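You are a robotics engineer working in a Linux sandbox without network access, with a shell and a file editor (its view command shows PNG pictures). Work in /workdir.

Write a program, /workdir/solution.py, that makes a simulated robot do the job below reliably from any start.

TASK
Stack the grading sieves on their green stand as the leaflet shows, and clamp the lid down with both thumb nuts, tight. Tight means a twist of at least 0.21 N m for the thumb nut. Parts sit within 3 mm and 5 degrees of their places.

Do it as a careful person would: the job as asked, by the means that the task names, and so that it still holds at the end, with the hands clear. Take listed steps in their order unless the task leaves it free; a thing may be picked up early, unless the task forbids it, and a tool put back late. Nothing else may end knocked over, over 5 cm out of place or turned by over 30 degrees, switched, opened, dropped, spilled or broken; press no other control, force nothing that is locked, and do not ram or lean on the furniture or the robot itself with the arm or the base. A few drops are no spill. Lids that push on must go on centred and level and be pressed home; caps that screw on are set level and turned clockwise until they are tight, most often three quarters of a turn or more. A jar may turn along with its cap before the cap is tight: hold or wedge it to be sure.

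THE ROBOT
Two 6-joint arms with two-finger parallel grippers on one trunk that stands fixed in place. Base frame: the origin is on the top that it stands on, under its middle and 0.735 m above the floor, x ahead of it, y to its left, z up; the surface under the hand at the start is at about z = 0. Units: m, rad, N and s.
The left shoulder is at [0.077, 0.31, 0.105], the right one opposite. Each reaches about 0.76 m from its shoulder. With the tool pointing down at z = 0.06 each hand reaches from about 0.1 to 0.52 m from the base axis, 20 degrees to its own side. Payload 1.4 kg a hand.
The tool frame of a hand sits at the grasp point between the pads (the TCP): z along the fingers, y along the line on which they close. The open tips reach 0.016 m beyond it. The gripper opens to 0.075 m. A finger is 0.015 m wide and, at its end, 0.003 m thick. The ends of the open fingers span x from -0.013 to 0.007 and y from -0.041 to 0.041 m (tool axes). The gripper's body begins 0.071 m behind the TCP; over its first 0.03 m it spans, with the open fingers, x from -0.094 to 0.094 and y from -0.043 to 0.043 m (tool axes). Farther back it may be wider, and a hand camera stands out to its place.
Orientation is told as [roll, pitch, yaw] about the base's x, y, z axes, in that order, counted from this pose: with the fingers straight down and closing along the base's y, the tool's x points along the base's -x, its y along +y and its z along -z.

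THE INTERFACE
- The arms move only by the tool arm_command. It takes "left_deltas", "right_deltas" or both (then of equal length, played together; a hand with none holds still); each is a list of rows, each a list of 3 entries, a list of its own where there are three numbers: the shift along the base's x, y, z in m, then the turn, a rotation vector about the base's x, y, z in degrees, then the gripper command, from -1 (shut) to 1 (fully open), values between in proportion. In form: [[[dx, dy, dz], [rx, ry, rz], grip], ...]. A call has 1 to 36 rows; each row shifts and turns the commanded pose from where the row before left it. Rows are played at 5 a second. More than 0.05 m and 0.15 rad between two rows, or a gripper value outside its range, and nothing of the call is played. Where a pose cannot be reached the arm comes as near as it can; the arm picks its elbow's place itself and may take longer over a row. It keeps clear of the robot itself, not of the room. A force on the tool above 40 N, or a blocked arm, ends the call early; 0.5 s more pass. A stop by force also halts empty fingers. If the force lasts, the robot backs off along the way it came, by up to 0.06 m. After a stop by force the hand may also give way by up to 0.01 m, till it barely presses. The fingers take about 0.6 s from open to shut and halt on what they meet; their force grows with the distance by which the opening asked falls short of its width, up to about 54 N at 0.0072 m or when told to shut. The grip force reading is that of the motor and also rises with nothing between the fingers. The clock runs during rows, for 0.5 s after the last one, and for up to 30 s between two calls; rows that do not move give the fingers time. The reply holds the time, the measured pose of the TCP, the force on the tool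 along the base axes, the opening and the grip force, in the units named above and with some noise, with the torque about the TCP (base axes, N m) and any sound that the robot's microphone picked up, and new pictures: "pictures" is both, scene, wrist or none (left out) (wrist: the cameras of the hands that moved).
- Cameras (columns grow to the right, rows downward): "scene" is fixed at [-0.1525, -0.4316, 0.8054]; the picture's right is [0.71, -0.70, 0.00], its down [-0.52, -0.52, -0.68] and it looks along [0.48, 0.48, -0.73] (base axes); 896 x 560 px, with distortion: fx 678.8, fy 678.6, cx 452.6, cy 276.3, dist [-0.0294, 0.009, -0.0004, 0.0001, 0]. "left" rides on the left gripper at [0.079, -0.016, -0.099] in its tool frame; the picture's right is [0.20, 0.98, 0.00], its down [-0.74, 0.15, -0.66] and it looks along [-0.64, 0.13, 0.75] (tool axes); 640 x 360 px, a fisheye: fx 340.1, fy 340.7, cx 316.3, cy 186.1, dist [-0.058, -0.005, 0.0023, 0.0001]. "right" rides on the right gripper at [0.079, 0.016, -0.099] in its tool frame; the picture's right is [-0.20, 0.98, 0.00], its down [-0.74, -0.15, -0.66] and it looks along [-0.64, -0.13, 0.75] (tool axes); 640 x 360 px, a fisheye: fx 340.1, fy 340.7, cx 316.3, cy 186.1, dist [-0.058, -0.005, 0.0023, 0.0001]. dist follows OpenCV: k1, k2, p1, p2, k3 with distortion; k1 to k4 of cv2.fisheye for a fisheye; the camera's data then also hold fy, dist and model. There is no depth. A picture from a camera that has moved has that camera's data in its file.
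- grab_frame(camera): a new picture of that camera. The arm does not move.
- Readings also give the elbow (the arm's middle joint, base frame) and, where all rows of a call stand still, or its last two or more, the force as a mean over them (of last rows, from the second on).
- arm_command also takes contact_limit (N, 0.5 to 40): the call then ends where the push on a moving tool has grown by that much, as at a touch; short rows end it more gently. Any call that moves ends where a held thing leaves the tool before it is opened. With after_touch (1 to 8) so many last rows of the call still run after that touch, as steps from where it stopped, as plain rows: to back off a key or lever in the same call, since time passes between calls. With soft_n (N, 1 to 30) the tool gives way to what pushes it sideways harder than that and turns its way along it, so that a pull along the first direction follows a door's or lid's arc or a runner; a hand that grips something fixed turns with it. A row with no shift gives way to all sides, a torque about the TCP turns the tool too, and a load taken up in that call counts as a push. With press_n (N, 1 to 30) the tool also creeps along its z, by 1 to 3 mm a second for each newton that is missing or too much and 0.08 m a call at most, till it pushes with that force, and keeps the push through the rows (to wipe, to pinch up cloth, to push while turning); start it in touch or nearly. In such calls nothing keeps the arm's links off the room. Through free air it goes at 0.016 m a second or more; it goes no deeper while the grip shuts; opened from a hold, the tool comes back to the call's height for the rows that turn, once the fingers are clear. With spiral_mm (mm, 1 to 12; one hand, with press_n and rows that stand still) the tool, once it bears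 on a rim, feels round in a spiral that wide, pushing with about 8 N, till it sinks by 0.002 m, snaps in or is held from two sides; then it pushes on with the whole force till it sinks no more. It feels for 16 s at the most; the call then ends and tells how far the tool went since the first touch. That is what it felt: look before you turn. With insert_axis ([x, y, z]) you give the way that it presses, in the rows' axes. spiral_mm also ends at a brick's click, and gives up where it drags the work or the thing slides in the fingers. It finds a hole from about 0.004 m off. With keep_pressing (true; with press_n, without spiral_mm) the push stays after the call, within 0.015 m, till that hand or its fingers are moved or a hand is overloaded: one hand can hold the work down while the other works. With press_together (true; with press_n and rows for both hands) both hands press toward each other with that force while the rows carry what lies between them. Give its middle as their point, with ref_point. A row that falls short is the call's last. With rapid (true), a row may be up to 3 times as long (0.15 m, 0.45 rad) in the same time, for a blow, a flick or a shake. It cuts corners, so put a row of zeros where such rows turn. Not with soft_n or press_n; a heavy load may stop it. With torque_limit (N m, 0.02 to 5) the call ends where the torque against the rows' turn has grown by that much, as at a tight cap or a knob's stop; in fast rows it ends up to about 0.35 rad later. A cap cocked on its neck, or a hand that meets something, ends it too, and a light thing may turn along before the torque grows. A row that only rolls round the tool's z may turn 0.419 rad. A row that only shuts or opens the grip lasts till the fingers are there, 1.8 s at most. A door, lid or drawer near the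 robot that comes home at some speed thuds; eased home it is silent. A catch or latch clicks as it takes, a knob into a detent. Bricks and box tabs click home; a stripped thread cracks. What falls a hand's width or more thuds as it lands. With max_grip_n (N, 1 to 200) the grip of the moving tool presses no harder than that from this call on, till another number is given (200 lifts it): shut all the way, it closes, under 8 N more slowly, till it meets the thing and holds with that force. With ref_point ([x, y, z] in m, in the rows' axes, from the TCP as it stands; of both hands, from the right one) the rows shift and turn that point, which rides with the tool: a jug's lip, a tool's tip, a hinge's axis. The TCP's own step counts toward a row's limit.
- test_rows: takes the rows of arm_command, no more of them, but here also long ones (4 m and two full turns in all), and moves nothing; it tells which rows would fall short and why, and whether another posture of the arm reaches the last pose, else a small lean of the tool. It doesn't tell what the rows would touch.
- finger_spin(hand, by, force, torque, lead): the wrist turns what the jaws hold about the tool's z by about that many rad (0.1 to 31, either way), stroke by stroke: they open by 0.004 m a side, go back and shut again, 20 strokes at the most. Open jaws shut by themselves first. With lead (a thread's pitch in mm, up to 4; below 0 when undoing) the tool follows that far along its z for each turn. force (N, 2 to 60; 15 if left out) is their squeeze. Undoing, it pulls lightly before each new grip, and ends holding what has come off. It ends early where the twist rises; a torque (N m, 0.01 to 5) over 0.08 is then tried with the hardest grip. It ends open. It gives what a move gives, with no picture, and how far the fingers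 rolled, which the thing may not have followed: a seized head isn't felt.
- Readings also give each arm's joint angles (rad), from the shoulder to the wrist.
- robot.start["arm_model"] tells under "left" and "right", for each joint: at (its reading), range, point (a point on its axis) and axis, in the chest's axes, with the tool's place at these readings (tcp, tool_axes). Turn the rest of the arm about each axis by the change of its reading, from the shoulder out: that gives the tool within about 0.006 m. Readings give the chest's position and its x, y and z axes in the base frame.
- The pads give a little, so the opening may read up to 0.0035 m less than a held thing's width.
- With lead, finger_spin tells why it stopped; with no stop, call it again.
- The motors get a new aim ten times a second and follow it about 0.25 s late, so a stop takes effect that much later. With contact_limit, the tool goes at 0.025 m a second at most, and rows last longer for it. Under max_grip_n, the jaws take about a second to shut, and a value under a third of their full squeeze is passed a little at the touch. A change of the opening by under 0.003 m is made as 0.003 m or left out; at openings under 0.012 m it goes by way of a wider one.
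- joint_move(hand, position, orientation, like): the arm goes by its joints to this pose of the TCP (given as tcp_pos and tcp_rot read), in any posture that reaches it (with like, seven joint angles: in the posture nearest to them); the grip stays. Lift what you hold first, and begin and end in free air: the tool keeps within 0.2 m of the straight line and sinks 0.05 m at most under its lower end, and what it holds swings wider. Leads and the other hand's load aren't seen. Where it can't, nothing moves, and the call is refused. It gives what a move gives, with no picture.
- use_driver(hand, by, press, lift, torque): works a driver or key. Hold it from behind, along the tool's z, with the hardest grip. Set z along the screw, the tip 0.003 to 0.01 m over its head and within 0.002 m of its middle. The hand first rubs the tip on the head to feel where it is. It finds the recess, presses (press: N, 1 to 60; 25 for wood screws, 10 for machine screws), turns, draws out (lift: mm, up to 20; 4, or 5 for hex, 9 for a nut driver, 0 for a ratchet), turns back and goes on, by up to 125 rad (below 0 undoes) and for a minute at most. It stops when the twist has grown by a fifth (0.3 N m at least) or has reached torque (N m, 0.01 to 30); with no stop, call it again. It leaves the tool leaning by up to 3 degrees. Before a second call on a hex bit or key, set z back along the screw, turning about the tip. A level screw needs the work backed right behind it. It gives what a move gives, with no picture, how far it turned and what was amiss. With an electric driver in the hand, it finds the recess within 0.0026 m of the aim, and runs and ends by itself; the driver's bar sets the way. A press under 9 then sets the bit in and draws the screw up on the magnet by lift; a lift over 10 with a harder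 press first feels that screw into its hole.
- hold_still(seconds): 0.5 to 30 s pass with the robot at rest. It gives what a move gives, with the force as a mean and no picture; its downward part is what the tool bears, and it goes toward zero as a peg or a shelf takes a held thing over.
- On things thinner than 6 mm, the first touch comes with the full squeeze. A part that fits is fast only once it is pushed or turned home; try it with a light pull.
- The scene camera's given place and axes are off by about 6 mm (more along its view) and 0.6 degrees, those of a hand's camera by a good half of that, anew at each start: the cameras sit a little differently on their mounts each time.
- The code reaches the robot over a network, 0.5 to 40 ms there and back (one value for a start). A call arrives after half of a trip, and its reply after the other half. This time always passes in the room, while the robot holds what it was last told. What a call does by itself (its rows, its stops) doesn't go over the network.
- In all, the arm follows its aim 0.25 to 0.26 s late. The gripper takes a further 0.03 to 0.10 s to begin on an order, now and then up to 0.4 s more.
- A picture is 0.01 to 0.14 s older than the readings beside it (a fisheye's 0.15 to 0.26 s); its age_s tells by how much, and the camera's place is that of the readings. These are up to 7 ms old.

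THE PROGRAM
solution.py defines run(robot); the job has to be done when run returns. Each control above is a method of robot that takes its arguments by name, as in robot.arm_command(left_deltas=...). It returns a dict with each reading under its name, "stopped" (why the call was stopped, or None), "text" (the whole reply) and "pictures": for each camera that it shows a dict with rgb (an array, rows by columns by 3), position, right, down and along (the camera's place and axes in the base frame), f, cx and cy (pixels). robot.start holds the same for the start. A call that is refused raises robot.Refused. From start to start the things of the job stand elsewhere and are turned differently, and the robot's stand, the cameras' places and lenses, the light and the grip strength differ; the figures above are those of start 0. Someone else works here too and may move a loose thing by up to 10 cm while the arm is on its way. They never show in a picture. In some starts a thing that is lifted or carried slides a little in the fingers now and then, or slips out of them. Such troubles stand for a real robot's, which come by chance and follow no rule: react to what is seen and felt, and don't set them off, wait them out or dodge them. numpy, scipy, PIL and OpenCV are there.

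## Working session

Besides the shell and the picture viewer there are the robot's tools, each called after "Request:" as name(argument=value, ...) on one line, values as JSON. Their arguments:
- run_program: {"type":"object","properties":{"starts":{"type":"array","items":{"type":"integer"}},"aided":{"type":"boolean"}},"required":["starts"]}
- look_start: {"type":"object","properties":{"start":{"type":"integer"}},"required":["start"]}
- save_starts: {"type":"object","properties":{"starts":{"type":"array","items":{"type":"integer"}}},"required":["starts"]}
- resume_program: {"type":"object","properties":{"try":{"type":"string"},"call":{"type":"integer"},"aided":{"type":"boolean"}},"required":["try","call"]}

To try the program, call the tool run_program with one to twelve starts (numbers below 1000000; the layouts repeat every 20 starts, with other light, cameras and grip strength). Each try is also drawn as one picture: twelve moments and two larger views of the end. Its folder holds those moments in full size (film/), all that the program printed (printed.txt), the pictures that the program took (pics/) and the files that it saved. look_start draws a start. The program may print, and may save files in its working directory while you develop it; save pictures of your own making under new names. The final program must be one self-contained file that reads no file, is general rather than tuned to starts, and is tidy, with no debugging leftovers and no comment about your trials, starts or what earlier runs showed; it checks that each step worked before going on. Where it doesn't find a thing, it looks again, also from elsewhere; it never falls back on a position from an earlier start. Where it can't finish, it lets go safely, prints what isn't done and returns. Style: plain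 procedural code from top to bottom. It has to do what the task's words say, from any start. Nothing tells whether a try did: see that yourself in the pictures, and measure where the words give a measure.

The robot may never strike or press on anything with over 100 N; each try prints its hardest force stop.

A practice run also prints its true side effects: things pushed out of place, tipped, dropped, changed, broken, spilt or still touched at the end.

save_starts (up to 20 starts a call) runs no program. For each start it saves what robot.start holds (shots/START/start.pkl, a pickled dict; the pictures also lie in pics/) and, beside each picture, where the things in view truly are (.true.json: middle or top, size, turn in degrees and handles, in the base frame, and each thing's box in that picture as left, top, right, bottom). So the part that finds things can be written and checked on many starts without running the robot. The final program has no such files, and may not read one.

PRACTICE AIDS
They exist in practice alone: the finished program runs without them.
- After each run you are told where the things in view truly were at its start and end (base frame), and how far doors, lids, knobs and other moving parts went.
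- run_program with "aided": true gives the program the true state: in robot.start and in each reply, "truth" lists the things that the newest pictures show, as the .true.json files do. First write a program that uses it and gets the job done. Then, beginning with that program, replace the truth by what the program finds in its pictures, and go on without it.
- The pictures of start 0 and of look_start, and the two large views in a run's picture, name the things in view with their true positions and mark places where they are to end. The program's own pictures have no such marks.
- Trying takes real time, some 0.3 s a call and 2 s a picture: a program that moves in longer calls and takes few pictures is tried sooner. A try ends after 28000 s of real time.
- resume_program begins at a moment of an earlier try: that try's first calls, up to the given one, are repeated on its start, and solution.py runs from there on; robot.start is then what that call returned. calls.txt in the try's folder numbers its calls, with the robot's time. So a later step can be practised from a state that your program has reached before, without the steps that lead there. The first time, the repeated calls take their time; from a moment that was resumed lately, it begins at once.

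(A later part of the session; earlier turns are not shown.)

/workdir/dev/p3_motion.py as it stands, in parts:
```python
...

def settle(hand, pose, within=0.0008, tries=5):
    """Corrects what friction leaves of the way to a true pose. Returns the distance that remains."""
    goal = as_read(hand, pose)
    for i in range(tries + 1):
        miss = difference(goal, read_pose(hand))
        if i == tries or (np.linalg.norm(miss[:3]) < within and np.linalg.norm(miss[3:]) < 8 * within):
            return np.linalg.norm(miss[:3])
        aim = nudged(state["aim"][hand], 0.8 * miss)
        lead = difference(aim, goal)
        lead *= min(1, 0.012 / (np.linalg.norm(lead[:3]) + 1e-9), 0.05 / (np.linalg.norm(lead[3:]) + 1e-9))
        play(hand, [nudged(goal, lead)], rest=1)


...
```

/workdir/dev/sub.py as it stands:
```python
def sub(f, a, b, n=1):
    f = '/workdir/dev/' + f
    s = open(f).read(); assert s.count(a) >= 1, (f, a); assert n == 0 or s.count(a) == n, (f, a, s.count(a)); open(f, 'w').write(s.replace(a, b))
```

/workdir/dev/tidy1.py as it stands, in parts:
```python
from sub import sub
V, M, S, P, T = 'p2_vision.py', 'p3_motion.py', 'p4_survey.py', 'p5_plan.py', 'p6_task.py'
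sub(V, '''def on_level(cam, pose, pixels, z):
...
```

Request:
resume_program(try="027_start332", call=126)

```text
start 332: the program ran to its end; ended at 174 s after 11 calls; force stops 0; side effects: none; picture: runs/028_start332/film.png
truly, at the start (base frame, m): catch pan middle [0.231, 0.026, 0.03], turned -90.0 degrees; fine sieve middle [0.404, 0.519, 0.03], turned 138.0 degrees; medium sieve middle [0.269, -0.202, 0.03], turned -63.0 degrees; coarse sieve middle [0.229, 0.466, 0.03], turned 75.0 degrees; clamp lid middle [0.391, -0.009, 0.03], turned -78.0 degrees; thumb nut middle [0.358, 0.394, 0.018], turned 2.0 degrees; thumb nut middle [0.461, 0.355, 0.01], turned 28.0 degrees; sieve work board middle [0.301, 0.196, 0.005], turned -90.0 degrees; sieve stand middle [0.341, 0.196, 0.101], turned -90.0 degrees; sieve leaflet middle [0.573, 0.075, 0.133], turned -91.0 degrees
truly, at the end (base frame, m): catch pan middle [0.342, 0.196, 0.048], turned -62.0 degrees; fine sieve middle [0.342, 0.196, 0.082], turned 19.0 degrees; medium sieve middle [0.269, -0.202, 0.03], turned -63.0 degrees; coarse sieve middle [0.229, 0.466, 0.03], turned 75.0 degrees; clamp lid middle [0.391, -0.009, 0.03], turned -78.0 degrees; thumb nut middle [0.358, 0.394, 0.018], turned 2.0 degrees; thumb nut middle [0.461, 0.355, 0.01], turned 28.0 degrees; sieve work board middle [0.301, 0.196, 0.005], turned -90.0 degrees; sieve stand middle [0.341, 0.196, 0.101], turned -90.0 degrees; sieve leaflet middle [0.573, 0.075, 0.133], turned -91.0 degrees
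[-0.0453  0.0188  0.0368]
[ 1.4  2.  -5.1 12.   0.3  2.5] [ 1.4  2.  -5.1 12.   0.3  2.5] [-0.8, 0.1, 0.9] [ 1.185  0.728  0.     1.131  0.859  1.23  -0.6  ]
[ 0.9 -0.3  2.4 -6.7  0.2 -1.5] [ 2.1  1.3 -1.6  2.9  0.4  0.6] [-1.2, 0.4, -1.3] [ 1.185  0.74   0.     1.134  0.862  1.237 -0.6  ]
[ 0.9 -0.3  2.  -6.7  0.2 -1.5] [ 2.8  1.  -0.1 -2.5  0.6 -0.6] [1.2, -5.5, 0.5] [ 1.185  0.74   0.     1.134  0.862  1.237 -0.6  ]
[-0.7  0.2  2.9 -2.2  1.6 -4. ] [ 2.   1.3  2.4 -3.3  2.2 -4.3] [-0.3, -0.8, 0.0] [ 1.183  0.74   0.     1.14   0.853  1.237 -0.602]
[ 0.1 -1.4  2.1 -4.3 -5.8  4.5] [ 2.3 -0.2  4.  -7.2 -3.9  1.1] [0.7, -2.7, -0.3] [ 1.18   0.738  0.     1.136  0.864  1.229 -0.609]
[ 0.   0.1  0.9  0.2 -0.8  5. ] [ 2.3  0.2  4.5 -6.1 -3.6  5.2] [-0.8, 1.8, -0.7] [ 1.182  0.738  0.     1.136  0.859  1.229 -0.607]
[-0.4  0.3  0.5  2.2 -1.4  0.1] [ 1.9  0.5  4.8 -4.  -4.9  4.3] [0.1, -0.9, -0.3] [ 1.182  0.737  0.     1.136  0.857  1.23  -0.604]
[-0.4  0.3  0.5  2.2 -1.4  0.1] [ 1.9  0.5  4.8 -4.  -4.9  4.3] [0.1, -0.9, -0.3] [ 1.182  0.737  0.     1.136  0.857  1.23  -0.604]
[-0.4  0.3  0.5  2.2 -1.4  0.1] [ 1.9  0.5  4.8 -4.  -4.9  4.3] [0.1, -0.9, -0.3] [ 1.182  0.737  0.     1.136  0.857  1.23  -0.604]
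[-0.4  0.3  0.5  2.2 -1.4  0.1] [ 1.9  0.5  4.8 -4.  -4.9  4.3] [0.1, -0.9, -0.3] [ 1.182  0.737  0.     1.136  0.857  1.23  -0.604]
```

```bash
cd /workdir/dev && python3 - <<'E'
from sub import sub
sub('p3_motion.py','def settle(hand, pose, within=0.0008, tries=5):','def settle(hand, pose, within=0.0008, tries=8):')
E
python3 final.py && cp ../solution.py keep/final_v2.py && cat p2_vision.py
```

```text
unused top: ['run'] twice: []
1831 lines, longest 127 over 130: 0


# ---------------------------------------------------------------- cameras

def camera(picture):
    """Lens, given pose and the features of a picture: log red/blue, log green/red and log brightness."""
    logs = np.log(cv2.GaussianBlur(picture["rgb"].astype(np.float32), (0, 0), 0.8) + 12)
    axes = np.array([picture["right"], picture["down"], picture["along"]], float).T
    return {"pose": (np.array(picture["position"], float), axes), "rgb": picture["rgb"],
            "f": np.array([picture["f"], picture.get("fy", picture["f"])]), "c": np.array([picture["cx"], picture["cy"]]),
            "dist": np.array(picture.get("dist", np.zeros(5)), float), "fisheye": picture.get("model") == "fisheye",
            "features": np.dstack([logs[..., 0] - logs[..., 2], logs[..., 1] - logs[..., 0], logs.mean(2)])}


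def stretch(cam, t):
    k = cam["dist"]
    if cam["fisheye"]:
        return 1 + t * (k[0] + t * (k[1] + t * (k[2] + t * k[3])))
    return 1 + t * (k[0] + t * (k[1] + t * k[4]))


def project(cam, pose, P):
    X = (np.asarray(P, float) - pose[0]) @ pose[1]
    r = np.hypot(X[..., 0], X[..., 1]) + 1e-12
    a = np.arctan2(r, X[..., 2])
    a = a if cam["fisheye"] else np.tan(np.minimum(a, 1.3))
    return X[..., :2] * (a * stretch(cam, np.minimum(a * a, 2.0)) / r)[..., None] * cam["f"] + cam["c"]


def sample(image, pixels, outside=0):
    g = np.asarray(pixels, np.float32)
    flat = g if g.ndim == 3 else g[None]
    values = cv2.remap(image, flat[..., 0], flat[..., 1], cv2.INTER_LINEAR, borderValue=(outside,) * 3)
    return values if g.ndim == 3 else values[0]


# ---------------------------------------------------------------- edge models
# An edge is an array with a row for each point: place (3), tangent (3), outward direction (3), the change of the
# features on going outward (3; zeros for any change), and the radius by which the edge is rounded (1).

LEAFLET_SLOPE = ry(np.arctan2(LEAFLET_LEAN, LEAFLET_TOP))
ANY, LIGHTER, DARKER = (0, 0, 0), (0, 0, 1), (0, 0, -1)
OFF_WOOD, OFF_GREEN, OFF_STEEL, OFF_BRASS = (-1, 0, 0), (0.3, -0.8, 0.1), (1, 0, 0), (-0.7, 0, 0.2)
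OFF_BAND = {"fine": (0.7, -0.3, 0), "medium": (-0.6, 0, 0), "coarse": (-0.3, 0.6, 0)}


def edge(P, T, out, change, rounding=0.0):
    rows = np.empty((len(P), 13))
    rows[:, :3], rows[:, 3:6], rows[:, 6:9], rows[:, 9:12], rows[:, 12] = P, T, out, change, rounding
    return rows


def line_edge(a, b, n, out, change, rounding=0.0):
    a, b = np.asarray(a, float), np.asarray(b, float)
    return edge(a + (b - a) * ((np.arange(n) + 0.5) / n)[:, None], unit(b - a), out, change, rounding)


def ring_edge(pose, height, radius, n, change, arc=(0, np.pi), rounding=0.0, out=(1, 0)):
    """An arc, given by its middle and half its angle; out is the outward direction's radial and upward part."""
    a = arc[0] + arc[1] * ((2 * np.arange(n) + 1) / n - 1)
    c, s, (x, y, z) = np.cos(a)[:, None], np.sin(a)[:, None], pose[1].T
    radial = c * x + s * y
    P = pose[0] + z * height + (radius - rounding * out[0]) * radial
    return edge(P, c * y - s * x, out[0] * radial + out[1] * z, change, rounding)


def in_sight(eye, pose, radius):
    """The arcs of a cylinder that face the eye and that face away from it."""
    d = pose[1].T @ (eye - pose[0])
    a, half = np.arctan2(d[1], d[0]), np.arccos(min(radius / (np.hypot(d[0], d[1]) + 1e-9), 0.9))
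    return (a, half - 0.12), (a + np.pi, np.pi - half)


def flank_edges(eye, pose, low, high, radius, n, change):
    """Both sides of a cylinder's outline."""
    z = pose[1][:, 2]
    out = unit(np.cross(z, pose[0] - eye))
    return np.vstack([line_edge(pose[0] + z * low, pose[0] + z * high, n, s * out, change, radius) for s in (1, -1)])


def slab_edges(eye, pose, half, low, high, spacing, change, rounding=0.0):
    """The outline of a flat box as seen from above."""
    edges = []
    for k in range(4):
        out, along = (pose[1] @ rz(k * np.pi / 2)).T[:2]
        middle = pose[0] + out * (half[k % 2] - rounding)
        middle = middle + pose[1][:, 2] * (low + rounding if (eye - middle) @ out > 0 else high - rounding)
        reach = along * (half[1 - k % 2] - 2 * rounding - 0.001)
        count = int(2 * half[1 - k % 2] / spacing + 0.37)
        edges.append(line_edge(middle - reach, middle + reach, count, out, change, rounding))
    return np.vstack(edges)


def finger_edges(gap):
    """The fingers' outlines in the tool's frame."""
    corners = np.array([[8.2, 1.7, 11], [8.2, 6.1, -13.8], [8.3, 21.1, -50], [-10.8, -1.0, 3.3], [-63.9, 2.4, -54.8]]) * 1e-3
    edges = []
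    for s in (1, -1):
        P = (corners + [0, gap / 2, 0]) * [1, s, 1]
        edges += [line_edge(P[0], P[1], 12, [0, s, 0], LIGHTER), line_edge(P[1], P[2], 24, [0, s, 0], LIGHTER),
                  line_edge(P[3], P[4], 24, [0, -s, 0], LIGHTER)]
    return np.vstack(edges)


def finger_mask(cam, mount, gap):
    """The pixels that the gripper covers."""
    mask = np.zeros(cam["rgb"].shape[:2], np.uint8)
    tip = [[8, 0, 16], [8, 3, 16], [0, 0, 16], [8, 6, -14], [8, 0, -14], [-26, 0, -14], [-24, 5, -14]]
    root = [[8, 6, -14], [8, 0, -14], [-26, 0, -14], [8, 22, -50], [8, 23, -64], [8, 2, -64], [-70, 2, -60], [-70, 23, -64]]
    hulls = [(np.array(h) * 1e-3 + [0, gap / 2, 0]) * [1, s, 1] for h in (tip, root) for s in (1, -1)]
    hulls.append(np.array([[0.008, y, z] for y in np.linspace(-0.05, 0.05, 5) for z in (-0.064, -0.085)]))
    for P in hulls:
        cv2.fillConvexPoly(mask, cv2.convexHull(np.round(project(cam, mount, P)).astype(np.int32)), 1)
    return np.maximum(cv2.dilate(mask, np.ones((7, 7))), lens_mask(cam))


def lens_mask(cam):
    """The dark corners of a fisheye picture."""
    v, u = np.indices(cam["rgb"].shape[:2])
    return (cam["fisheye"] & (np.hypot(u - cam["c"][0], v - cam["c"][1]) > 0.97 * cam["f"][0])).astype(np.uint8)


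def hidden(eye, P, solids):
    """Which points lie behind one of the solids: (pose, a cylinder's radius or a box's half sizes, low, high)."""
    behind = np.zeros(len(P), bool)
    end = 1 - 0.002 / np.linalg.norm(P - eye, axis=1)
    for pose, size, low, high in solids:
        e, d = (eye - pose[0]) @ pose[1], (P - eye) @ pose[1] + 1e-12
        if np.isscalar(size):
            a, b = (d[:, :2] ** 2).sum(1), d[:, :2] @ e[:2]
            root = np.sqrt(np.maximum(b * b - a * (e[:2] @ e[:2] - size ** 2), 0))
            spans = [((-b - root) / a, (-b + root) / a)]
        else:
            spans = [((-size[i] - e[i]) / d[:, i], (size[i] - e[i]) / d[:, i]) for i in (0, 1)]
        spans = np.sort(spans + [((low - e[2]) / d[:, 2], (high - e[2]) / d[:, 2])], axis=1)
        behind |= np.maximum(spans[:, 0].max(0), 0) < np.minimum(spans[:, 1].min(0), end)
    return behind


# ---------------------------------------------------------------- fitting models to a picture

def edge_places(eye, rows):
    across = unit(np.cross(rows[:, 3:6], rows[:, :3] - eye))
    return rows[:, :3] + across * (rows[:, 12] * np.sign((across * rows[:, 6:9]).sum(1)))[:, None]


def thinned(pixels):
    """Picks points so that they lie some pixels apart."""
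    way = np.cumsum(np.linalg.norm(np.diff(pixels, axis=0, prepend=pixels[:1]), axis=1)) // 2.5
    return np.diff(way, prepend=-1) > 0


def edge_peaks(cam, mask, pixels, normals, change, reach):
    """Across each model point: the offsets searched, how much each looks like its edge, and the exact offsets."""
    steps = np.arange(-reach - 1, reach + 1.01, 0.5)
    grid = pixels[:, None] + steps[None, :, None] * normals[:, None]
    along = (normals[:, ::-1] * [1, -1])[:, None]
    profile = sum(sample(cam["features"], grid + a * along) for a in (-1.3, 0, 1.3)) / 3
    slope = profile[:, 4:] - profile[:, :-4]
    steps, grid = steps[2:-2], grid[:, 2:-2]
    any_change = np.linalg.norm(slope * [1, 1, 0.7], axis=2)
    strength = np.where(change.any(1)[:, None], (slope * change[:, None]).sum(2), any_change)
    before, here, after = strength[:, :-2], strength[:, 1:-1], strength[:, 2:]
    found = (here > before) & (here >= after) & (here > 0.04) & (sample(mask, grid, 1)[:, 1:-1] == 0)
    exact = steps[1:-1] + np.where(found, 0.25 * (before - after) / np.minimum(before - 2 * here + after, -1e-9), 0)
    return steps[1:-1], found * np.minimum(here / 0.14, 1), exact


def coarse_search(steps, peaks, J, offset, cov, precision, reach):
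    """The step of the parameters that puts most model points on edges, by random search that narrows down."""
    step, rows = np.zeros(J.shape[1]), np.arange(len(J))
    for blur in np.geomspace(max(reach / 6, 1.5), 1.2, 6):
        near = gaussian_filter1d(maximum_filter1d(peaks, int(2 * blur) | 1, axis=1), 1.4 * blur, axis=1)
        near[:, [0, -1]] = 0
        X = chance.multivariate_normal(step, cov, 1200)
        X[0] = step
        index = np.clip(np.round((X @ J.T - steps[0]) * 2).astype(int), 0, len(steps) - 1)
        score = near[rows, index].sum(1) - (((X + offset) @ precision) * (X + offset)).sum(1)
        top = X[np.argsort(-score)[:40]]
        step, cov = top[:12].mean(0), 1.3 * np.cov(top.T).reshape(cov.shape)
    return step


def fit_edges(cam, model, mean, cov, mask, start=None, spread=None):
    """Finds x for which model(x) = (camera pose, {name: edge}, solids) lies on the picture's edges.

    mean and cov tell what is known beforehand; the search begins at start and covers spread.
    Returns x, its covariance, the picture's own evidence (normal equations about x), and for each name the
    number of points in view and the share of them that lie on an edge.
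    """
    x, precision = np.array(mean if start is None else start, float), np.linalg.inv(cov)
    spread = cov if spread is None else spread
    size = np.array(mask.shape[::-1])
    mask = cv2.copyMakeBorder(mask[3:-3, 3:-3], 3, 3, 3, 3, cv2.BORDER_CONSTANT, value=1)

    def pixels_at(x):
        pose, edges, _ = model(x)
        return project(cam, pose, edge_places(pose[0], np.vstack(list(edges.values()))))

    for share in (1.0, 0.1, 0.0, 0.0):
        pose, edges, solids = model(x)
        rows = np.vstack(list(edges.values()))
        names = np.concatenate([[name] * len(e) for name, e in edges.items()])
        P = edge_places(pose[0], rows)
        u = project(cam, pose, P)
        normals = unit(project(cam, pose, P + 1e-4 * rows[:, 3:6]) - u)[:, ::-1] * [1, -1]
        normals *= np.sign(((project(cam, pose, P + 1e-4 * rows[:, 6:9]) - u) * normals).sum(1))[:, None]
        J = np.stack([((pixels_at(x + 1e-6 * e) - u) * normals).sum(1) / 1e-6 for e in np.eye(len(x))], 1)
        keep = (u > 2).all(1) & (u < size - 3).all(1) & ((P - pose[0]) @ pose[1][:, 2] > 0) & (np.abs(J).max(1) < 3e4)
        keep &= ~hidden(pose[0], P, solids) & thinned(u)
        if share == 0:
            keep &= sample(mask, u, 1) == 0
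        if keep.sum() < 8:
            return {"x": x, "cov": cov, "A": 0 * cov, "b": 0 * x, "quality": 0.0, "seen": {name: (0, 0.0) for name in edges}}
        u, normals, J, rows, names = u[keep], normals[keep], J[keep], rows[keep], names[keep]
        reach = int(np.clip(3 * np.percentile(np.sqrt(share * ((J @ spread) * J).sum(1)), 90), 5, 70))
        steps, peaks, exact = edge_peaks(cam, mask, u, normals, rows[:, 9:12], reach)
        step = coarse_search(steps, peaks, J, x - mean, share * spread, precision, reach) if reach > 5 else 0 * x
        for width in (2.5, 2, 1.5, 1.2, 1, 1):
            misses = exact - (J @ step)[:, None]
            nearest = np.arange(len(u)), (peaks * np.exp(-0.5 * (misses / (1.3 * width)) ** 2)).argmax(1)
            miss = misses[nearest]
            weight = 0.7 * peaks[nearest] / (1 + (miss / width) ** 2) ** 2
            A, b = (J * weight[:, None]).T @ J, (J * weight[:, None]).T @ miss
            last = np.linalg.solve(A + precision, b - precision @ (x + step - mean))
            step = step + last
        x = x + step
    hit = (peaks[nearest] > 0) & (np.abs(miss) < 1.5)
    counts = {name: int((names == name).sum()) for name in edges}
    seen = {name: (count, float(hit[names == name].sum() / max(count, 1))) for name, count in counts.items()}
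    quality = float((peaks[nearest] * np.exp(-0.5 * miss ** 2)).mean())
    return {"x": x, "cov": np.linalg.inv(A + precision), "A": A, "b": b - A @ last, "quality": quality, "seen": seen}


def agreement(fit, names):
    """The number of these edges' points that were confirmed, and their share of those in view."""
    hits = sum(fit["seen"][name][0] * fit["seen"][name][1] for name in names)
    return hits, hits / max(sum(fit["seen"][name][0] for name in names), 1)


def best_fit(names, *arguments, start, spread):
    """Fits as fit_edges does, and searches again more widely while the named edges agree badly."""
    fits = []
    for scale in (1, 0.4, 3, 6):
        fits.append(fit_edges(*arguments, start=start, spread=spread * scale))
        if agreement(fits[-1], names)[1] > 0.75:
            break
    return max(fits, key=lambda fit: agreement(fit, names)[0])


def find_mount(hand, cam):
    """The camera's pose in the tool's frame, from where it sees the open fingers."""
    s = SIDE[hand]
    along, right = unit(np.array([-0.6428, s * 0.1334, 0.7543])), np.array([s * 0.2032, 0.9791, 0])
    right = unit(right - along * (right @ along))
    drawn = np.array([0.079, -s * 0.0165, -0.0987]), np.array([right, np.cross(along, right), along]).T
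    edges, cov = {"fingers": finger_edges(opening(hand))}, np.diag([0.0035 ** 2] * 3 + [0.004 ** 2] * 3)
    fit = fit_edges(cam, lambda x: (nudged(drawn, x), edges, []), np.zeros(6), cov, lens_mask(cam))
    return nudged(drawn, fit["x"])


# ---------------------------------------------------------------- models of the things
# A thing's pose has its origin in the middle of its foot; world["things"] holds those that are not in a hand.

def all_poses():
    return {**{name: world[name] for name in ("board", "stand", "leaflet") if name in world}, **world["things"]}


def all_solids(but=None):
    return [solid for name, pose in all_poses().items() if name != but for solid in solids_of(name, pose)]


def rod_foot(k, stand=None):
    stand = stand or world["stand"]
    return stand[0] + stand[1][:, 1] * ROD_OFFSET * k


def board_edges(eye, pose):
    return slab_edges(eye, pose, BOARD_HALF, 0, BOARD_TOP, 0.01, OFF_WOOD)


def leaflet_edges(_, pose):
    corners = [pose[0] + pose[1] @ [LEAFLET_LEAN * up, LEAFLET_HALF * side, LEAFLET_TOP * up]
               for up, side in ((0, 1), (0, -1), (1, -1), (1, 1))]
    return np.vstack([line_edge(a, b, 30, unit(a + b - corners[0] - corners[2]), DARKER)
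                      for a, b in zip(corners, corners[1:] + corners[:1])])


def stand_edges(eye, pose):
    edges = {"plate": slab_edges(eye, pose, PLATE_HALF, PLATE_LOW, PLATE_TOP, 0.005, OFF_GREEN, PLATE_ROUND)}
    near, far = in_sight(eye, pose, SEAT_OUTER)
    edges["seat"] = np.vstack([ring_edge(pose, SEAT_TOP, SEAT_OUTER, 20, DARKER, near),
                               ring_edge(pose, SEAT_TOP, SEAT_INNER, 20, LIGHTER, (far[0], 1.1))])
    rods = [(rod_foot(k, pose), pose[1]) for k in (1, -1)]
    edges["rods"] = np.vstack([flank_edges(eye, rod, 0.04, 0.165, ROD_RADIUS, 20, ANY) for rod in rods])
    edges["tips"] = np.vstack([flank_edges(eye, rod, 0.165, ROD_TOP - 0.002, THREAD_RADIUS, 12, ANY) for rod in rods])
    return edges


def sieve_edges(eye, name, pose):
    near, far = in_sight(eye, pose, RIM_RADIUS)
    band = OFF_BAND.get(name, ANY)
    edges = [flank_edges(eye, pose, BAND_LOW, BAND_HIGH, RIM_RADIUS, 6, band)]
    if name in OFF_BAND:
        edges += [ring_edge(pose, z, RIM_RADIUS, 24, band, near, out=(0, s)) for z, s in ((BAND_LOW, -1), (BAND_HIGH, 1))]
    if name not in world["stack"][1:]:
        edges.append(ring_edge(pose, SHOULDER, RIM_RADIUS, 12 if name in OFF_BAND else 24, ANY, near))
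    if name not in world["stack"][:-1]:
        edges += [ring_edge(pose, SIEVE_HEIGHT - BEAD, RIM_RADIUS, 44, ANY, far, BEAD),
                  ring_edge(pose, BEAD_LOW, RIM_RADIUS, 20, OFF_STEEL, near),
                  ring_edge(pose, SIEVE_HEIGHT - BEAD, MOUTH_RADIUS, 20, ANY, near, BEAD, (-1, 0))]
    return np.vstack(edges)


def lid_edges(eye, pose):
    holes = [ring_edge(shifted(pose, pose[1][:, 0] * ROD_OFFSET * k), BAR_TOP, HOLE_RADIUS, 14, ANY) for k in (1, -1)]
    discs = [ring_edge(pose, LID_DISC, DISC_RADIUS, 30, ANY, (k * np.pi / 2, 1.2)) for k in (1, -1)]
    bar = slab_edges(eye, pose, BAR_HALF, BAR_TOP, BAR_TOP, 0.003, ANY)
    facing = ((eye - bar[:, :3]) * bar[:, 6:9]).sum(1) > 0
    beyond = np.abs((bar[:, :3] - pose[0]) @ pose[1][:, 0]) > RIM_RADIUS
    under = bar[beyond] - np.r_[pose[1][:, 2] * (BAR_TOP - BAR_LOW), np.zeros(10)]
    far = in_sight(eye, pose, KNOB_RADIUS)[1]
    return np.vstack(holes + discs + [bar[facing | beyond], under[facing[beyond]],
                                      ring_edge(pose, KNOB_TOP - KNOB_ROUND, KNOB_RADIUS, 12, LIGHTER, far, KNOB_ROUND),
                                      flank_edges(eye, pose, KNOB_TOP - 0.014, KNOB_TOP - 0.002, KNOB_RADIUS, 4, LIGHTER)])


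def drum_edges(eye, pose, low, high, radius, n, change):
    """The outline of a cylinder: the arc of its lower end, that of its upper end, and its flanks."""
    arcs = in_sight(eye, pose, radius)
    level = pose[1][:, 2] @ (eye - pose[0])
    return [ring_edge(pose, low, radius, n, change, arcs[int(level < low)], out=(1, -1)),
            ring_edge(pose, high, radius, n, change, arcs[int(level > high)], out=(1, 1)),
            flank_edges(eye, pose, low, high, radius, n // 6, change)]


def face_in_sight(eye, nut):
    """The height of that end of a nut which the eye sees."""
    return NUT_HEIGHT * (nut[1][:, 2] @ (eye - nut[0]) > NUT_HEIGHT / 2)


def nut_edges(eye, pose):
    face, near = face_in_sight(eye, pose), in_sight(eye, pose, NUT_RADIUS)[0]
    hub = ring_edge(pose, 0, HUB_RADIUS, 14, OFF_BRASS, near, out=(1, -1)) if face else ring_edge(pose, 0, HUB_RADIUS, 20, ANY)
    bore = ring_edge(pose, face, BORE_RADIUS, 10, ANY)
    brim = ring_edge(pose, max(face, HUB_HEIGHT), NUT_RADIUS, 14, ANY, near)
    return np.vstack(drum_edges(eye, pose, HUB_HEIGHT, NUT_HEIGHT, NUT_RADIUS, 24, OFF_BRASS) + [hub, bore, brim])


def edges_of(eye, name, pose):
    if name == "stand":
        return stand_edges(eye, pose)
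    if name in ROUND_PARTS:
        return {name: sieve_edges(eye, name, pose)}
    return {name: {"board": board_edges, "leaflet": leaflet_edges, "lid": lid_edges}.get(name, nut_edges)(eye, pose)}


def solids_of(name, pose):
    """Cylinders and boxes that a thing fills."""
    if name == "leaflet":
        return [(compose(pose, (np.array([0.003, 0, 0]), LEAFLET_SLOPE)), (0.001, LEAFLET_HALF - 0.002), 0, LEAFLET_TOP)]
    if name == "board":
        return [(pose, np.subtract(BOARD_HALF, 0.001), 0, BOARD_TOP - 0.001)]
    if name == "stand":
        return [(pose, np.subtract(PLATE_HALF, 0.002), PLATE_LOW, PLATE_TOP - 0.002)]
    if name in ROUND_PARTS:
        return [(pose, RIM_RADIUS - 0.003, SHOULDER, SIEVE_HEIGHT - 0.004)]
    if name == "lid":
        return [(pose, RIM_RADIUS - 0.001, 0.008, LID_DISC - 0.001),
                (pose, np.subtract(BAR_HALF, 0.0005), BAR_LOW + 0.0005, BAR_TOP - 0.0005),
                (pose, KNOB_RADIUS - 0.001, BAR_TOP + 0.004, KNOB_TOP - 0.001)]
    return [(pose, NUT_RADIUS - 0.0006, HUB_HEIGHT + 0.0004, NUT_HEIGHT - 0.0004),
            (pose, HUB_RADIUS - 0.0006, 0.0004, HUB_HEIGHT)]


def nudged_thing(name, pose, x):
    """A thing's pose shifted by x[:3], and turned by x[3:] about its own axes at the height at which it is gripped."""
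    pivot = (SIEVE_HEIGHT if name in ORDER else KNOB_TOP - 0.01 if name == "lid" else 0.012) * UP
    turn = rot(x[3:])
    return compose(shifted(pose, x[:3]), (pivot - turn @ pivot, turn))


def look(hand, free=None, picture=None):
    """Takes a wrist picture and learns the hand's true pose from it.

    free gives things, lying or held, whose poses are found too: {name: six spreads of shift and turn}.
    Returns the fit; its "poses" are those things' poses. The caller decides whether to believe them.
    """
    cam = camera(picture or still_picture(hand))
    free, mount, read, held = free or {}, state["mount"][hand], read_pose(hand), state["held"][hand]
    state["looks"] += 1
    error, error_cov = hand_error(hand, read)
    loose = np.ravel(list(free.values()))
    fixed = [name for name in ["board", "stand"] + world["stack"] if name not in free]

    def poses_at(x):
        tool = nudged(read, x)
        poses = all_poses()
        if held:
            poses[held[0]] = compose(tool, held[1])
        if len(x) > 6:
            nudges = np.zeros(len(loose))
            nudges[loose > 0] = x[6:]
            poses.update({name: nudged_thing(name, poses[name], nudge) for name, nudge in zip(free, nudges.reshape(-1, 6))})
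        return compose(tool, mount), poses

    def model(x):
        eye, poses = poses_at(x)
        drawn = fixed + [name for name in free if len(x) > 6 or name in ["board", "stand"] + world["stack"]]
        return (eye, {part: rows for name in drawn for part, rows in edges_of(eye[0], name, poses[name]).items()},
                [solid for name, pose in poses.items() for solid in solids_of(name, pose)])

    marks = ["board", "plate", "seat", "rods"] + world["stack"]
    mask = finger_mask(cam, mount, opening(hand))
    fit = best_fit(marks, cam, model, error, error_cov, mask, start=error, spread=2 * error_cov)
    extra = np.diag(loose[loose > 0] ** 2)
    if free:
        rest = np.zeros(len(extra))
        start, near = (fit["x"], fit["cov"]) if agreement(fit, marks)[1] > 0.5 else (error, error_cov)
        fit = best_fit(free, cam, model, np.r_[error, rest], block_diag(error_cov, extra), mask,
                       start=np.r_[start, rest], spread=block_diag(near, extra))
    fit["eye"], fit["poses"] = poses_at(fit["x"])
    fit.update(cam=cam, mask=mask, tool=nudged(read, fit["x"]), model=model)
    fit["located"] = any(hits > 20 and share > 0.55 for hits, share in (agreement(fit, marks), agreement(fit, fit["seen"])))
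    if fit["located"]:
        A, b, extra = fit["A"], fit["b"], np.linalg.inv(extra)
        gain = A[:6, 6:] @ np.linalg.inv(A[6:, 6:] + extra)
        values, vectors = np.linalg.eigh(A[:6, :6] - gain @ A[6:, :6])
        roots = np.sqrt(np.maximum(values, 1e-3))
        L = (vectors * roots).T
        pull = b[:6] - gain @ (b[6:] - extra @ fit["x"][6:])
        note_error(hand, error_basis(hand, read), L, L @ fit["x"][:6] + vectors.T @ pull / roots)
    return fit
```

```bash
cd /workdir/dev && cat p4_survey.py
```

```text
# ---------------------------------------------------------------- finding things in a picture
# A view is a picture whose camera pose is known: {"cam", "eye", "mask"}.

CELL = 0.002
TABLE = np.dstack(np.mgrid[0.0:0.8:CELL, -0.7:0.8:CELL])
BAND_COLOURS = {"pan": (-0.15, 0.05), "fine": (-1.0, 0.4), "medium": (0.7, -0.08), "coarse": (0.6, -0.65)}


def from_above(view, z):
    """The picture's features as a map of the level at height z, and where that map is valid."""
    pixels = project(view["cam"], view["eye"], np.dstack([TABLE, np.full(TABLE.shape[:2], z)]))
    return sample(view["cam"]["features"], pixels), sample(view["mask"], pixels, 1) == 0


def around(reach):
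    """Offsets of the cells of a map filter, as complex numbers."""
    steps = np.arange(-int(reach / CELL), int(reach / CELL) + 1) * CELL
    return steps[:, None] + 1j * steps[None, :]


def mean_over(image, shape):
    return cv2.filter2D(image.astype(np.float32), -1, (shape / np.abs(shape).sum()).astype(np.float32))


def best_cells(score, least, count, apart):
    cells = np.argwhere((score > least) & (score == maximum_filter(score, int(2 * apart / CELL))))
    return sorted(map(tuple, cells), key=lambda cell: -score[cell])[:count]


def fixture_at(xy, yaw):
    stand = np.array([xy[0], xy[1], 0.0]), rz(yaw)
    return {"stand": stand, "board": shifted(stand, -STAND_AHEAD * stand[1][:, 0])}


def find_fixture(cam):
    """Finds the board with the green stand in a scene picture, and with it the camera's exact pose."""
    view = {"cam": cam, "eye": cam["pose"], "mask": lens_mask(cam)}
    features, valid = from_above(view, PLATE_TOP - 0.004)
    wooden = np.where(valid, features @ OFF_GREEN, 0)
    scores, yaws = [], np.radians(np.arange(-80, 91, 10))
    for yaw in yaws:
        local = around(0.14) * np.exp(-1j * yaw)
        beyond = np.array([s * part - half for part, half in zip((local.real, local.imag), PLATE_HALF) for s in (1, -1)])
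        margins = [mean_over(wooden, (np.abs(side - 0.016) < 0.01) & (side == beyond.max(0))) for side in beyond]
        scores.append(np.sort(margins, 0)[:2].mean(0) - mean_over(wooden, beyond.max(0) < -0.004))
    cov, fits = np.diag([0.005 ** 2] * 3 + [0.008 ** 2] * 3 + [0.008 ** 2] * 2 + [0.06 ** 2]), []

    def model(x):
        eye, poses = nudged(cam["pose"], x), fixture_at(x[6:8], x[8])
        edges = {**stand_edges(eye[0], poses["stand"]), "board": board_edges(eye[0], poses["board"])}
        return eye, edges, solids_of("stand", poses["stand"])

    for cell in best_cells(np.max(scores, 0), 0.1, 3, 0.06):
        mean = np.r_[np.zeros(6), TABLE[cell], yaws[np.argmax([score[cell] for score in scores])]]
        fits += [fit_edges(cam, model, mean, cov, view["mask"], spread=cov * scale) for scale in (1, 2)]
    fit = max(fits, key=lambda fit: agreement(fit, fit["seen"])[0], default=None)
    if not fit or agreement(fit, ["plate", "seat"])[1] < 0.55 or agreement(fit, ["board"])[1] < 0.3:
        return False
    world.update(fixture_at(fit["x"][6:8], fit["x"][8]))
    state["scene"] = nudged(cam["pose"], fit["x"])
    return True


def scene_view(picture):
    cam = camera(picture)
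    return {"cam": cam, "eye": state["scene"], "mask": lens_mask(cam)}


def fit_thing(view, name, pose, spreads):
    """Fits one thing to a view. Returns how well it agrees (0 to 1), the points in view, and its pose."""
    loose, others = np.flatnonzero(spreads), all_solids(but=name)

    def pose_at(x):
        return nudged_thing(name, pose, np.eye(6)[:, loose] @ x)

    def model(x):
        return view["eye"], edges_of(view["eye"][0], name, pose_at(x)), solids_of(name, pose_at(x)) + others

    fit = fit_edges(view["cam"], model, np.zeros(len(loose)), np.diag(np.square(spreads)[loose]), view["mask"])
    return fit["quality"], fit["seen"][name][0], pose_at(fit["x"])


def find_leaflet(view):
    """Finds the leaflet, which stands behind the board."""
    poses = [shifted(world["board"], world["board"][1] @ [BOARD_HALF[0] + 0.03, y, 0]) for y in np.arange(-0.33, 0.34, 0.03)]
    fits = [fit_thing(view, "leaflet", pose, [0.012, 0.015, 0, 0, 0, 0.03]) for pose in poses]
    world["leaflet"] = max(fits, key=lambda fit: fit[0] * fit[1])[2]


def ground_at(p):
    """The height of the surface under a point."""
    if box_gap(at_height(p, 0)[None], world["stand"], PLATE_HALF, 1)[0] < 0:
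        return PLATE_TOP
    return BOARD_TOP * (box_gap(at_height(p, 0)[None], world["board"], BOARD_HALF, 1)[0] < 0)


def vacant(p, radius):
    """Whether a thing of this radius could lie here beside those that are known."""
    beside = [np.linalg.norm((middle_of(pose) - p)[:2]) - (NUT_RADIUS + 0.004 if name in NUTS else RIM_RADIUS)
              for name, pose in world["things"].items() if name not in world["rods"].values()]
    return min(beside + [leaflet_gap(at_height(p, 0.005)[None])[0]]) > radius - 0.01


def wood_colour(view):
    on_board = np.c_[chance.uniform(-1, 1, (600, 2)) * BOARD_HALF, np.full(600, BOARD_TOP)]
    pixels = project(view["cam"], view["eye"], world["board"][0] + on_board @ world["board"][1].T)
    found = sample(view["cam"]["features"], pixels)[sample(view["mask"], pixels, 1) == 0]
    wooden = found[(found[:, 0] > 0.2) & (found[:, 1] > -0.4)]
    return np.median(wooden, 0) if len(wooden) > 20 else np.array([0.45, -0.15, 4.6])


def band_name(view, pose):
    """Which of the round parts this is, by the colour of its side; None if the view does not show that clearly."""
    arc = in_sight(view["eye"][0], pose, RIM_RADIUS)[0][0], 0.9
    heights = np.linspace(BAND_LOW + 0.003, BAND_HIGH - 0.003, 5)
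    pixels = project(view["cam"], view["eye"], [ring_edge(pose, z, RIM_RADIUS, 21, ANY, arc)[:, :3] for z in heights])
    visible = (sample(view["mask"], pixels, 1) == 0).all(0)
    if visible.sum() < 8 or np.linalg.norm(pixels[0] - pixels[-1], axis=1).mean() < 3.5:
        return None
    colours = (sample(view["cam"]["features"], pixels)[:, visible] - wood_colour(view))[..., :2].reshape(-1, 1, 2)
    nearest = np.linalg.norm(colours - [BAND_COLOURS[name] for name in ORDER], axis=2).argmin(1)
    votes = np.bincount(nearest, minlength=len(ORDER)) / len(colours)
    if votes[0] > 0.85:
        return "pan"
    return ORDER[1 + votes[1:].argmax()] if votes[1:].max() > 0.45 else None


def ring_places(view, height, radius):
    """Where a ring of this radius lies at this height above the board, the likeliest place first."""
    features, valid = from_above(view, BOARD_TOP + height)
    slope = np.gradient(features, axis=0) + 1j * np.gradient(features, axis=1)
    grain = (slope ** 2).sum(2)
    grain *= cv2.erode(valid.astype(np.uint8), np.ones((3, 3))) / (np.abs(grain) + 0.04 ** 2)
    offsets = around(radius + 0.01)
    ring = np.exp(-0.5 * ((np.abs(offsets) - radius) / 0.002) ** 2) * unit(offsets[..., None])[..., 0] ** 2
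    score = (mean_over(grain.real, ring.real) + mean_over(grain.imag, ring.imag)) * 2 / np.pi
    places = [TABLE[cell] for cell in best_cells(score, 0.15, 10, 0.02)]
    return [at_height(p, ground_at(p)) for p in places]


def register(name, pose, quality, points):
    """Notes a find, unless a surer one has its name or its place."""
    trust = quality * np.sqrt(points)
    rivals = [other for other, at in world["things"].items()
              if other == name or (other not in NUTS and np.linalg.norm((at[0] - pose[0]) * [1, 1, 3]) < 1.6 * RIM_RADIUS)]
    if all(other not in world["stack"] and state["trust"][other] < trust for other in rivals):
        for other in rivals:
            del world["things"][other]
        world["things"][name], state["trust"][name] = pose, trust


def find_sieves(view):
    for p in ring_places(view, SIEVE_HEIGHT - 0.001, RIM_RADIUS - 0.001) + [next_seat()[0]]:
        pose = fit_thing(view, "round part", (p, np.eye(3)), [0.003, 0.003, 0, 0, 0, 0])[2]
        name = band_name(view, pose)
        if name and name not in world["stack"]:
            quality, points, pose = fit_thing(view, name, pose, [0.002, 0.002, 0, 0, 0, 0])
            if quality > 0.3: note("sieve", name, quality, points, pose)
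            if quality > (0.6 if name == "pan" else 0.5) and points > 50:
                register(name, pose, quality, points)


def find_lid(view):
    places = sorted(ring_places(view, LID_DISC, DISC_RADIUS), key=lambda p: not vacant(p, RIM_RADIUS))[:3]
    places += [next_seat()[0]] * (len(world["stack"]) == len(ORDER))
    fits = [fit_thing(view, "lid", (p, rz(yaw)), [0.003, 0.003, 0, 0, 0, 0.15])
            for p in places for yaw in np.arange(0, 3.1, 0.35)]
    quality, points, pose = max((fit for fit in fits if fit[1] > 40), key=lambda fit: fit[0], default=(0, 0, None))
    note("lid", "lid", quality, points, pose)
    if quality > 0.62:
        register("lid", pose, quality, points)


def middle_of(nut):
    return nut[0] + nut[1][:, 2] * NUT_MIDDLE


def resting_nut(middle, R, ground):
    """The pose of a nut with these axes that touches the ground and has the middle of its head over that point."""
    rims = (0, HUB_RADIUS), (HUB_HEIGHT, NUT_RADIUS), (NUT_HEIGHT, NUT_RADIUS)
    lowest = min(height * R[2, 2] - radius * np.hypot(R[0, 2], R[1, 2]) for height, radius in rims)
    return at_height(middle - R[:, 2] * NUT_MIDDLE, ground - lowest), R


def bore_darkness(view, nut):
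    """How much darker than the face around it the picture is where this nut has its bore, from 0 to 1."""
    face = face_in_sight(view["eye"][0], nut)
    rings = [ring_edge(nut, face, radius, 16, ANY)[:, :3] for radius in (0.002, 0.0063)]
    inner, outer = (np.median(sample(view["cam"]["features"], project(view["cam"], view["eye"], P))[:, 2]) for P in rings)
    return np.clip((outer - inner) / 0.6, 0, 1)


def fit_nut(view, name, point):
    """Fits a nut seen toward that point in all ways that it can lie: on its hub or head, tipped over, or on its rim."""
    axes = [np.eye(3), rx(np.pi)] + [rz(k * np.pi / 5) @ ry(tilt) for tilt in (0.88, np.pi / 2) for k in range(10)]
    eye, fits = view["eye"][0], []

    def merit(fit):
        return (fit[0] + 0.15 * bore_darkness(view, fit[2]) + 0.04 * (tilt_of(fit[2][1]) < 15)) * np.sqrt(fit[1])

    for tried, spread in ((axes[::3], 0.006), (axes, 0.003)):
        for ground in (0, BOARD_TOP, PLATE_TOP):
            middle = eye + (point - eye) * (ground + NUT_MIDDLE - eye[2]) / (point[2] - eye[2])
            if any(ground_at(middle + 0.01 * rz(a)[0]) == ground for a in np.arange(4) * np.pi / 2):
                poses = [resting_nut(middle, R, ground) for R in tried]
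                fits += [fit_thing(view, name, pose, [spread, spread, 0.001, 0.12, 0.12, 0]) for pose in poses]
        fit = max(fits, key=merit, default=(0, 0, (point, np.eye(3))))
        if fit[0] < 0.3:
            break
        point = middle_of(fit[2])
    return fit


def find_nuts(view):
    """Nuts are small spots that are yellower than all around them."""
    features, valid = from_above(view, 0.02)
    features = features - wood_colour(view)
    yellow = np.clip(features[..., 0] + features[..., 1] - np.abs(features[..., 1]), -0.05, 0.6) * valid
    offsets = np.abs(around(0.05))
    score = mean_over(yellow, offsets < 0.012) - 2 * np.maximum(mean_over(yellow, np.abs(offsets - 0.04) < 0.01), 0)
    eye, spots = view["eye"][0], [at_height(TABLE[cell], 0.02) for cell in best_cells(score, 0.12, 40, 0.018)]
    spots = [p for p in spots if not hidden(eye, p[None], all_solids())[0] and vacant(p, NUT_RADIUS)][:5]

    def off_hint(name, point):
        return np.inf if name in world["things"] else np.linalg.norm(state["hints"].get(name, UP) - point)

    for point in sorted(spots, key=lambda p: min(off_hint(name, p) for name in NUTS) > 0.05):
        name = min(NUTS, key=lambda name: off_hint(name, point))
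        known = [middle_of(world["things"][nut]) for nut in NUTS if nut in world["things"]]
        in_line = any(np.linalg.norm(np.cross(p - eye, unit(point - eye))) < NUT_RADIUS for p in known)
        if name not in world["things"] and not in_line:
            quality, points, pose = fit_nut(view, name, point)
            note("nut", round(tilt_of(pose[1])), quality, points, pose)
            if quality > 0.55 and points > 20 and vacant(middle_of(pose), NUT_RADIUS):
                world["things"][name] = pose


def survey(view):
    """Adds the things that the view shows to those that are known. Nuts wait till the yellow sieve is told from them."""
    if any(name not in world["things"] for name in ORDER):
        find_sieves(view)
    if "lid" not in world["things"]:
        find_lid(view)
    if "medium" in world["things"] and any(name not in world["things"] for name in NUTS):
        find_nuts(view)
```

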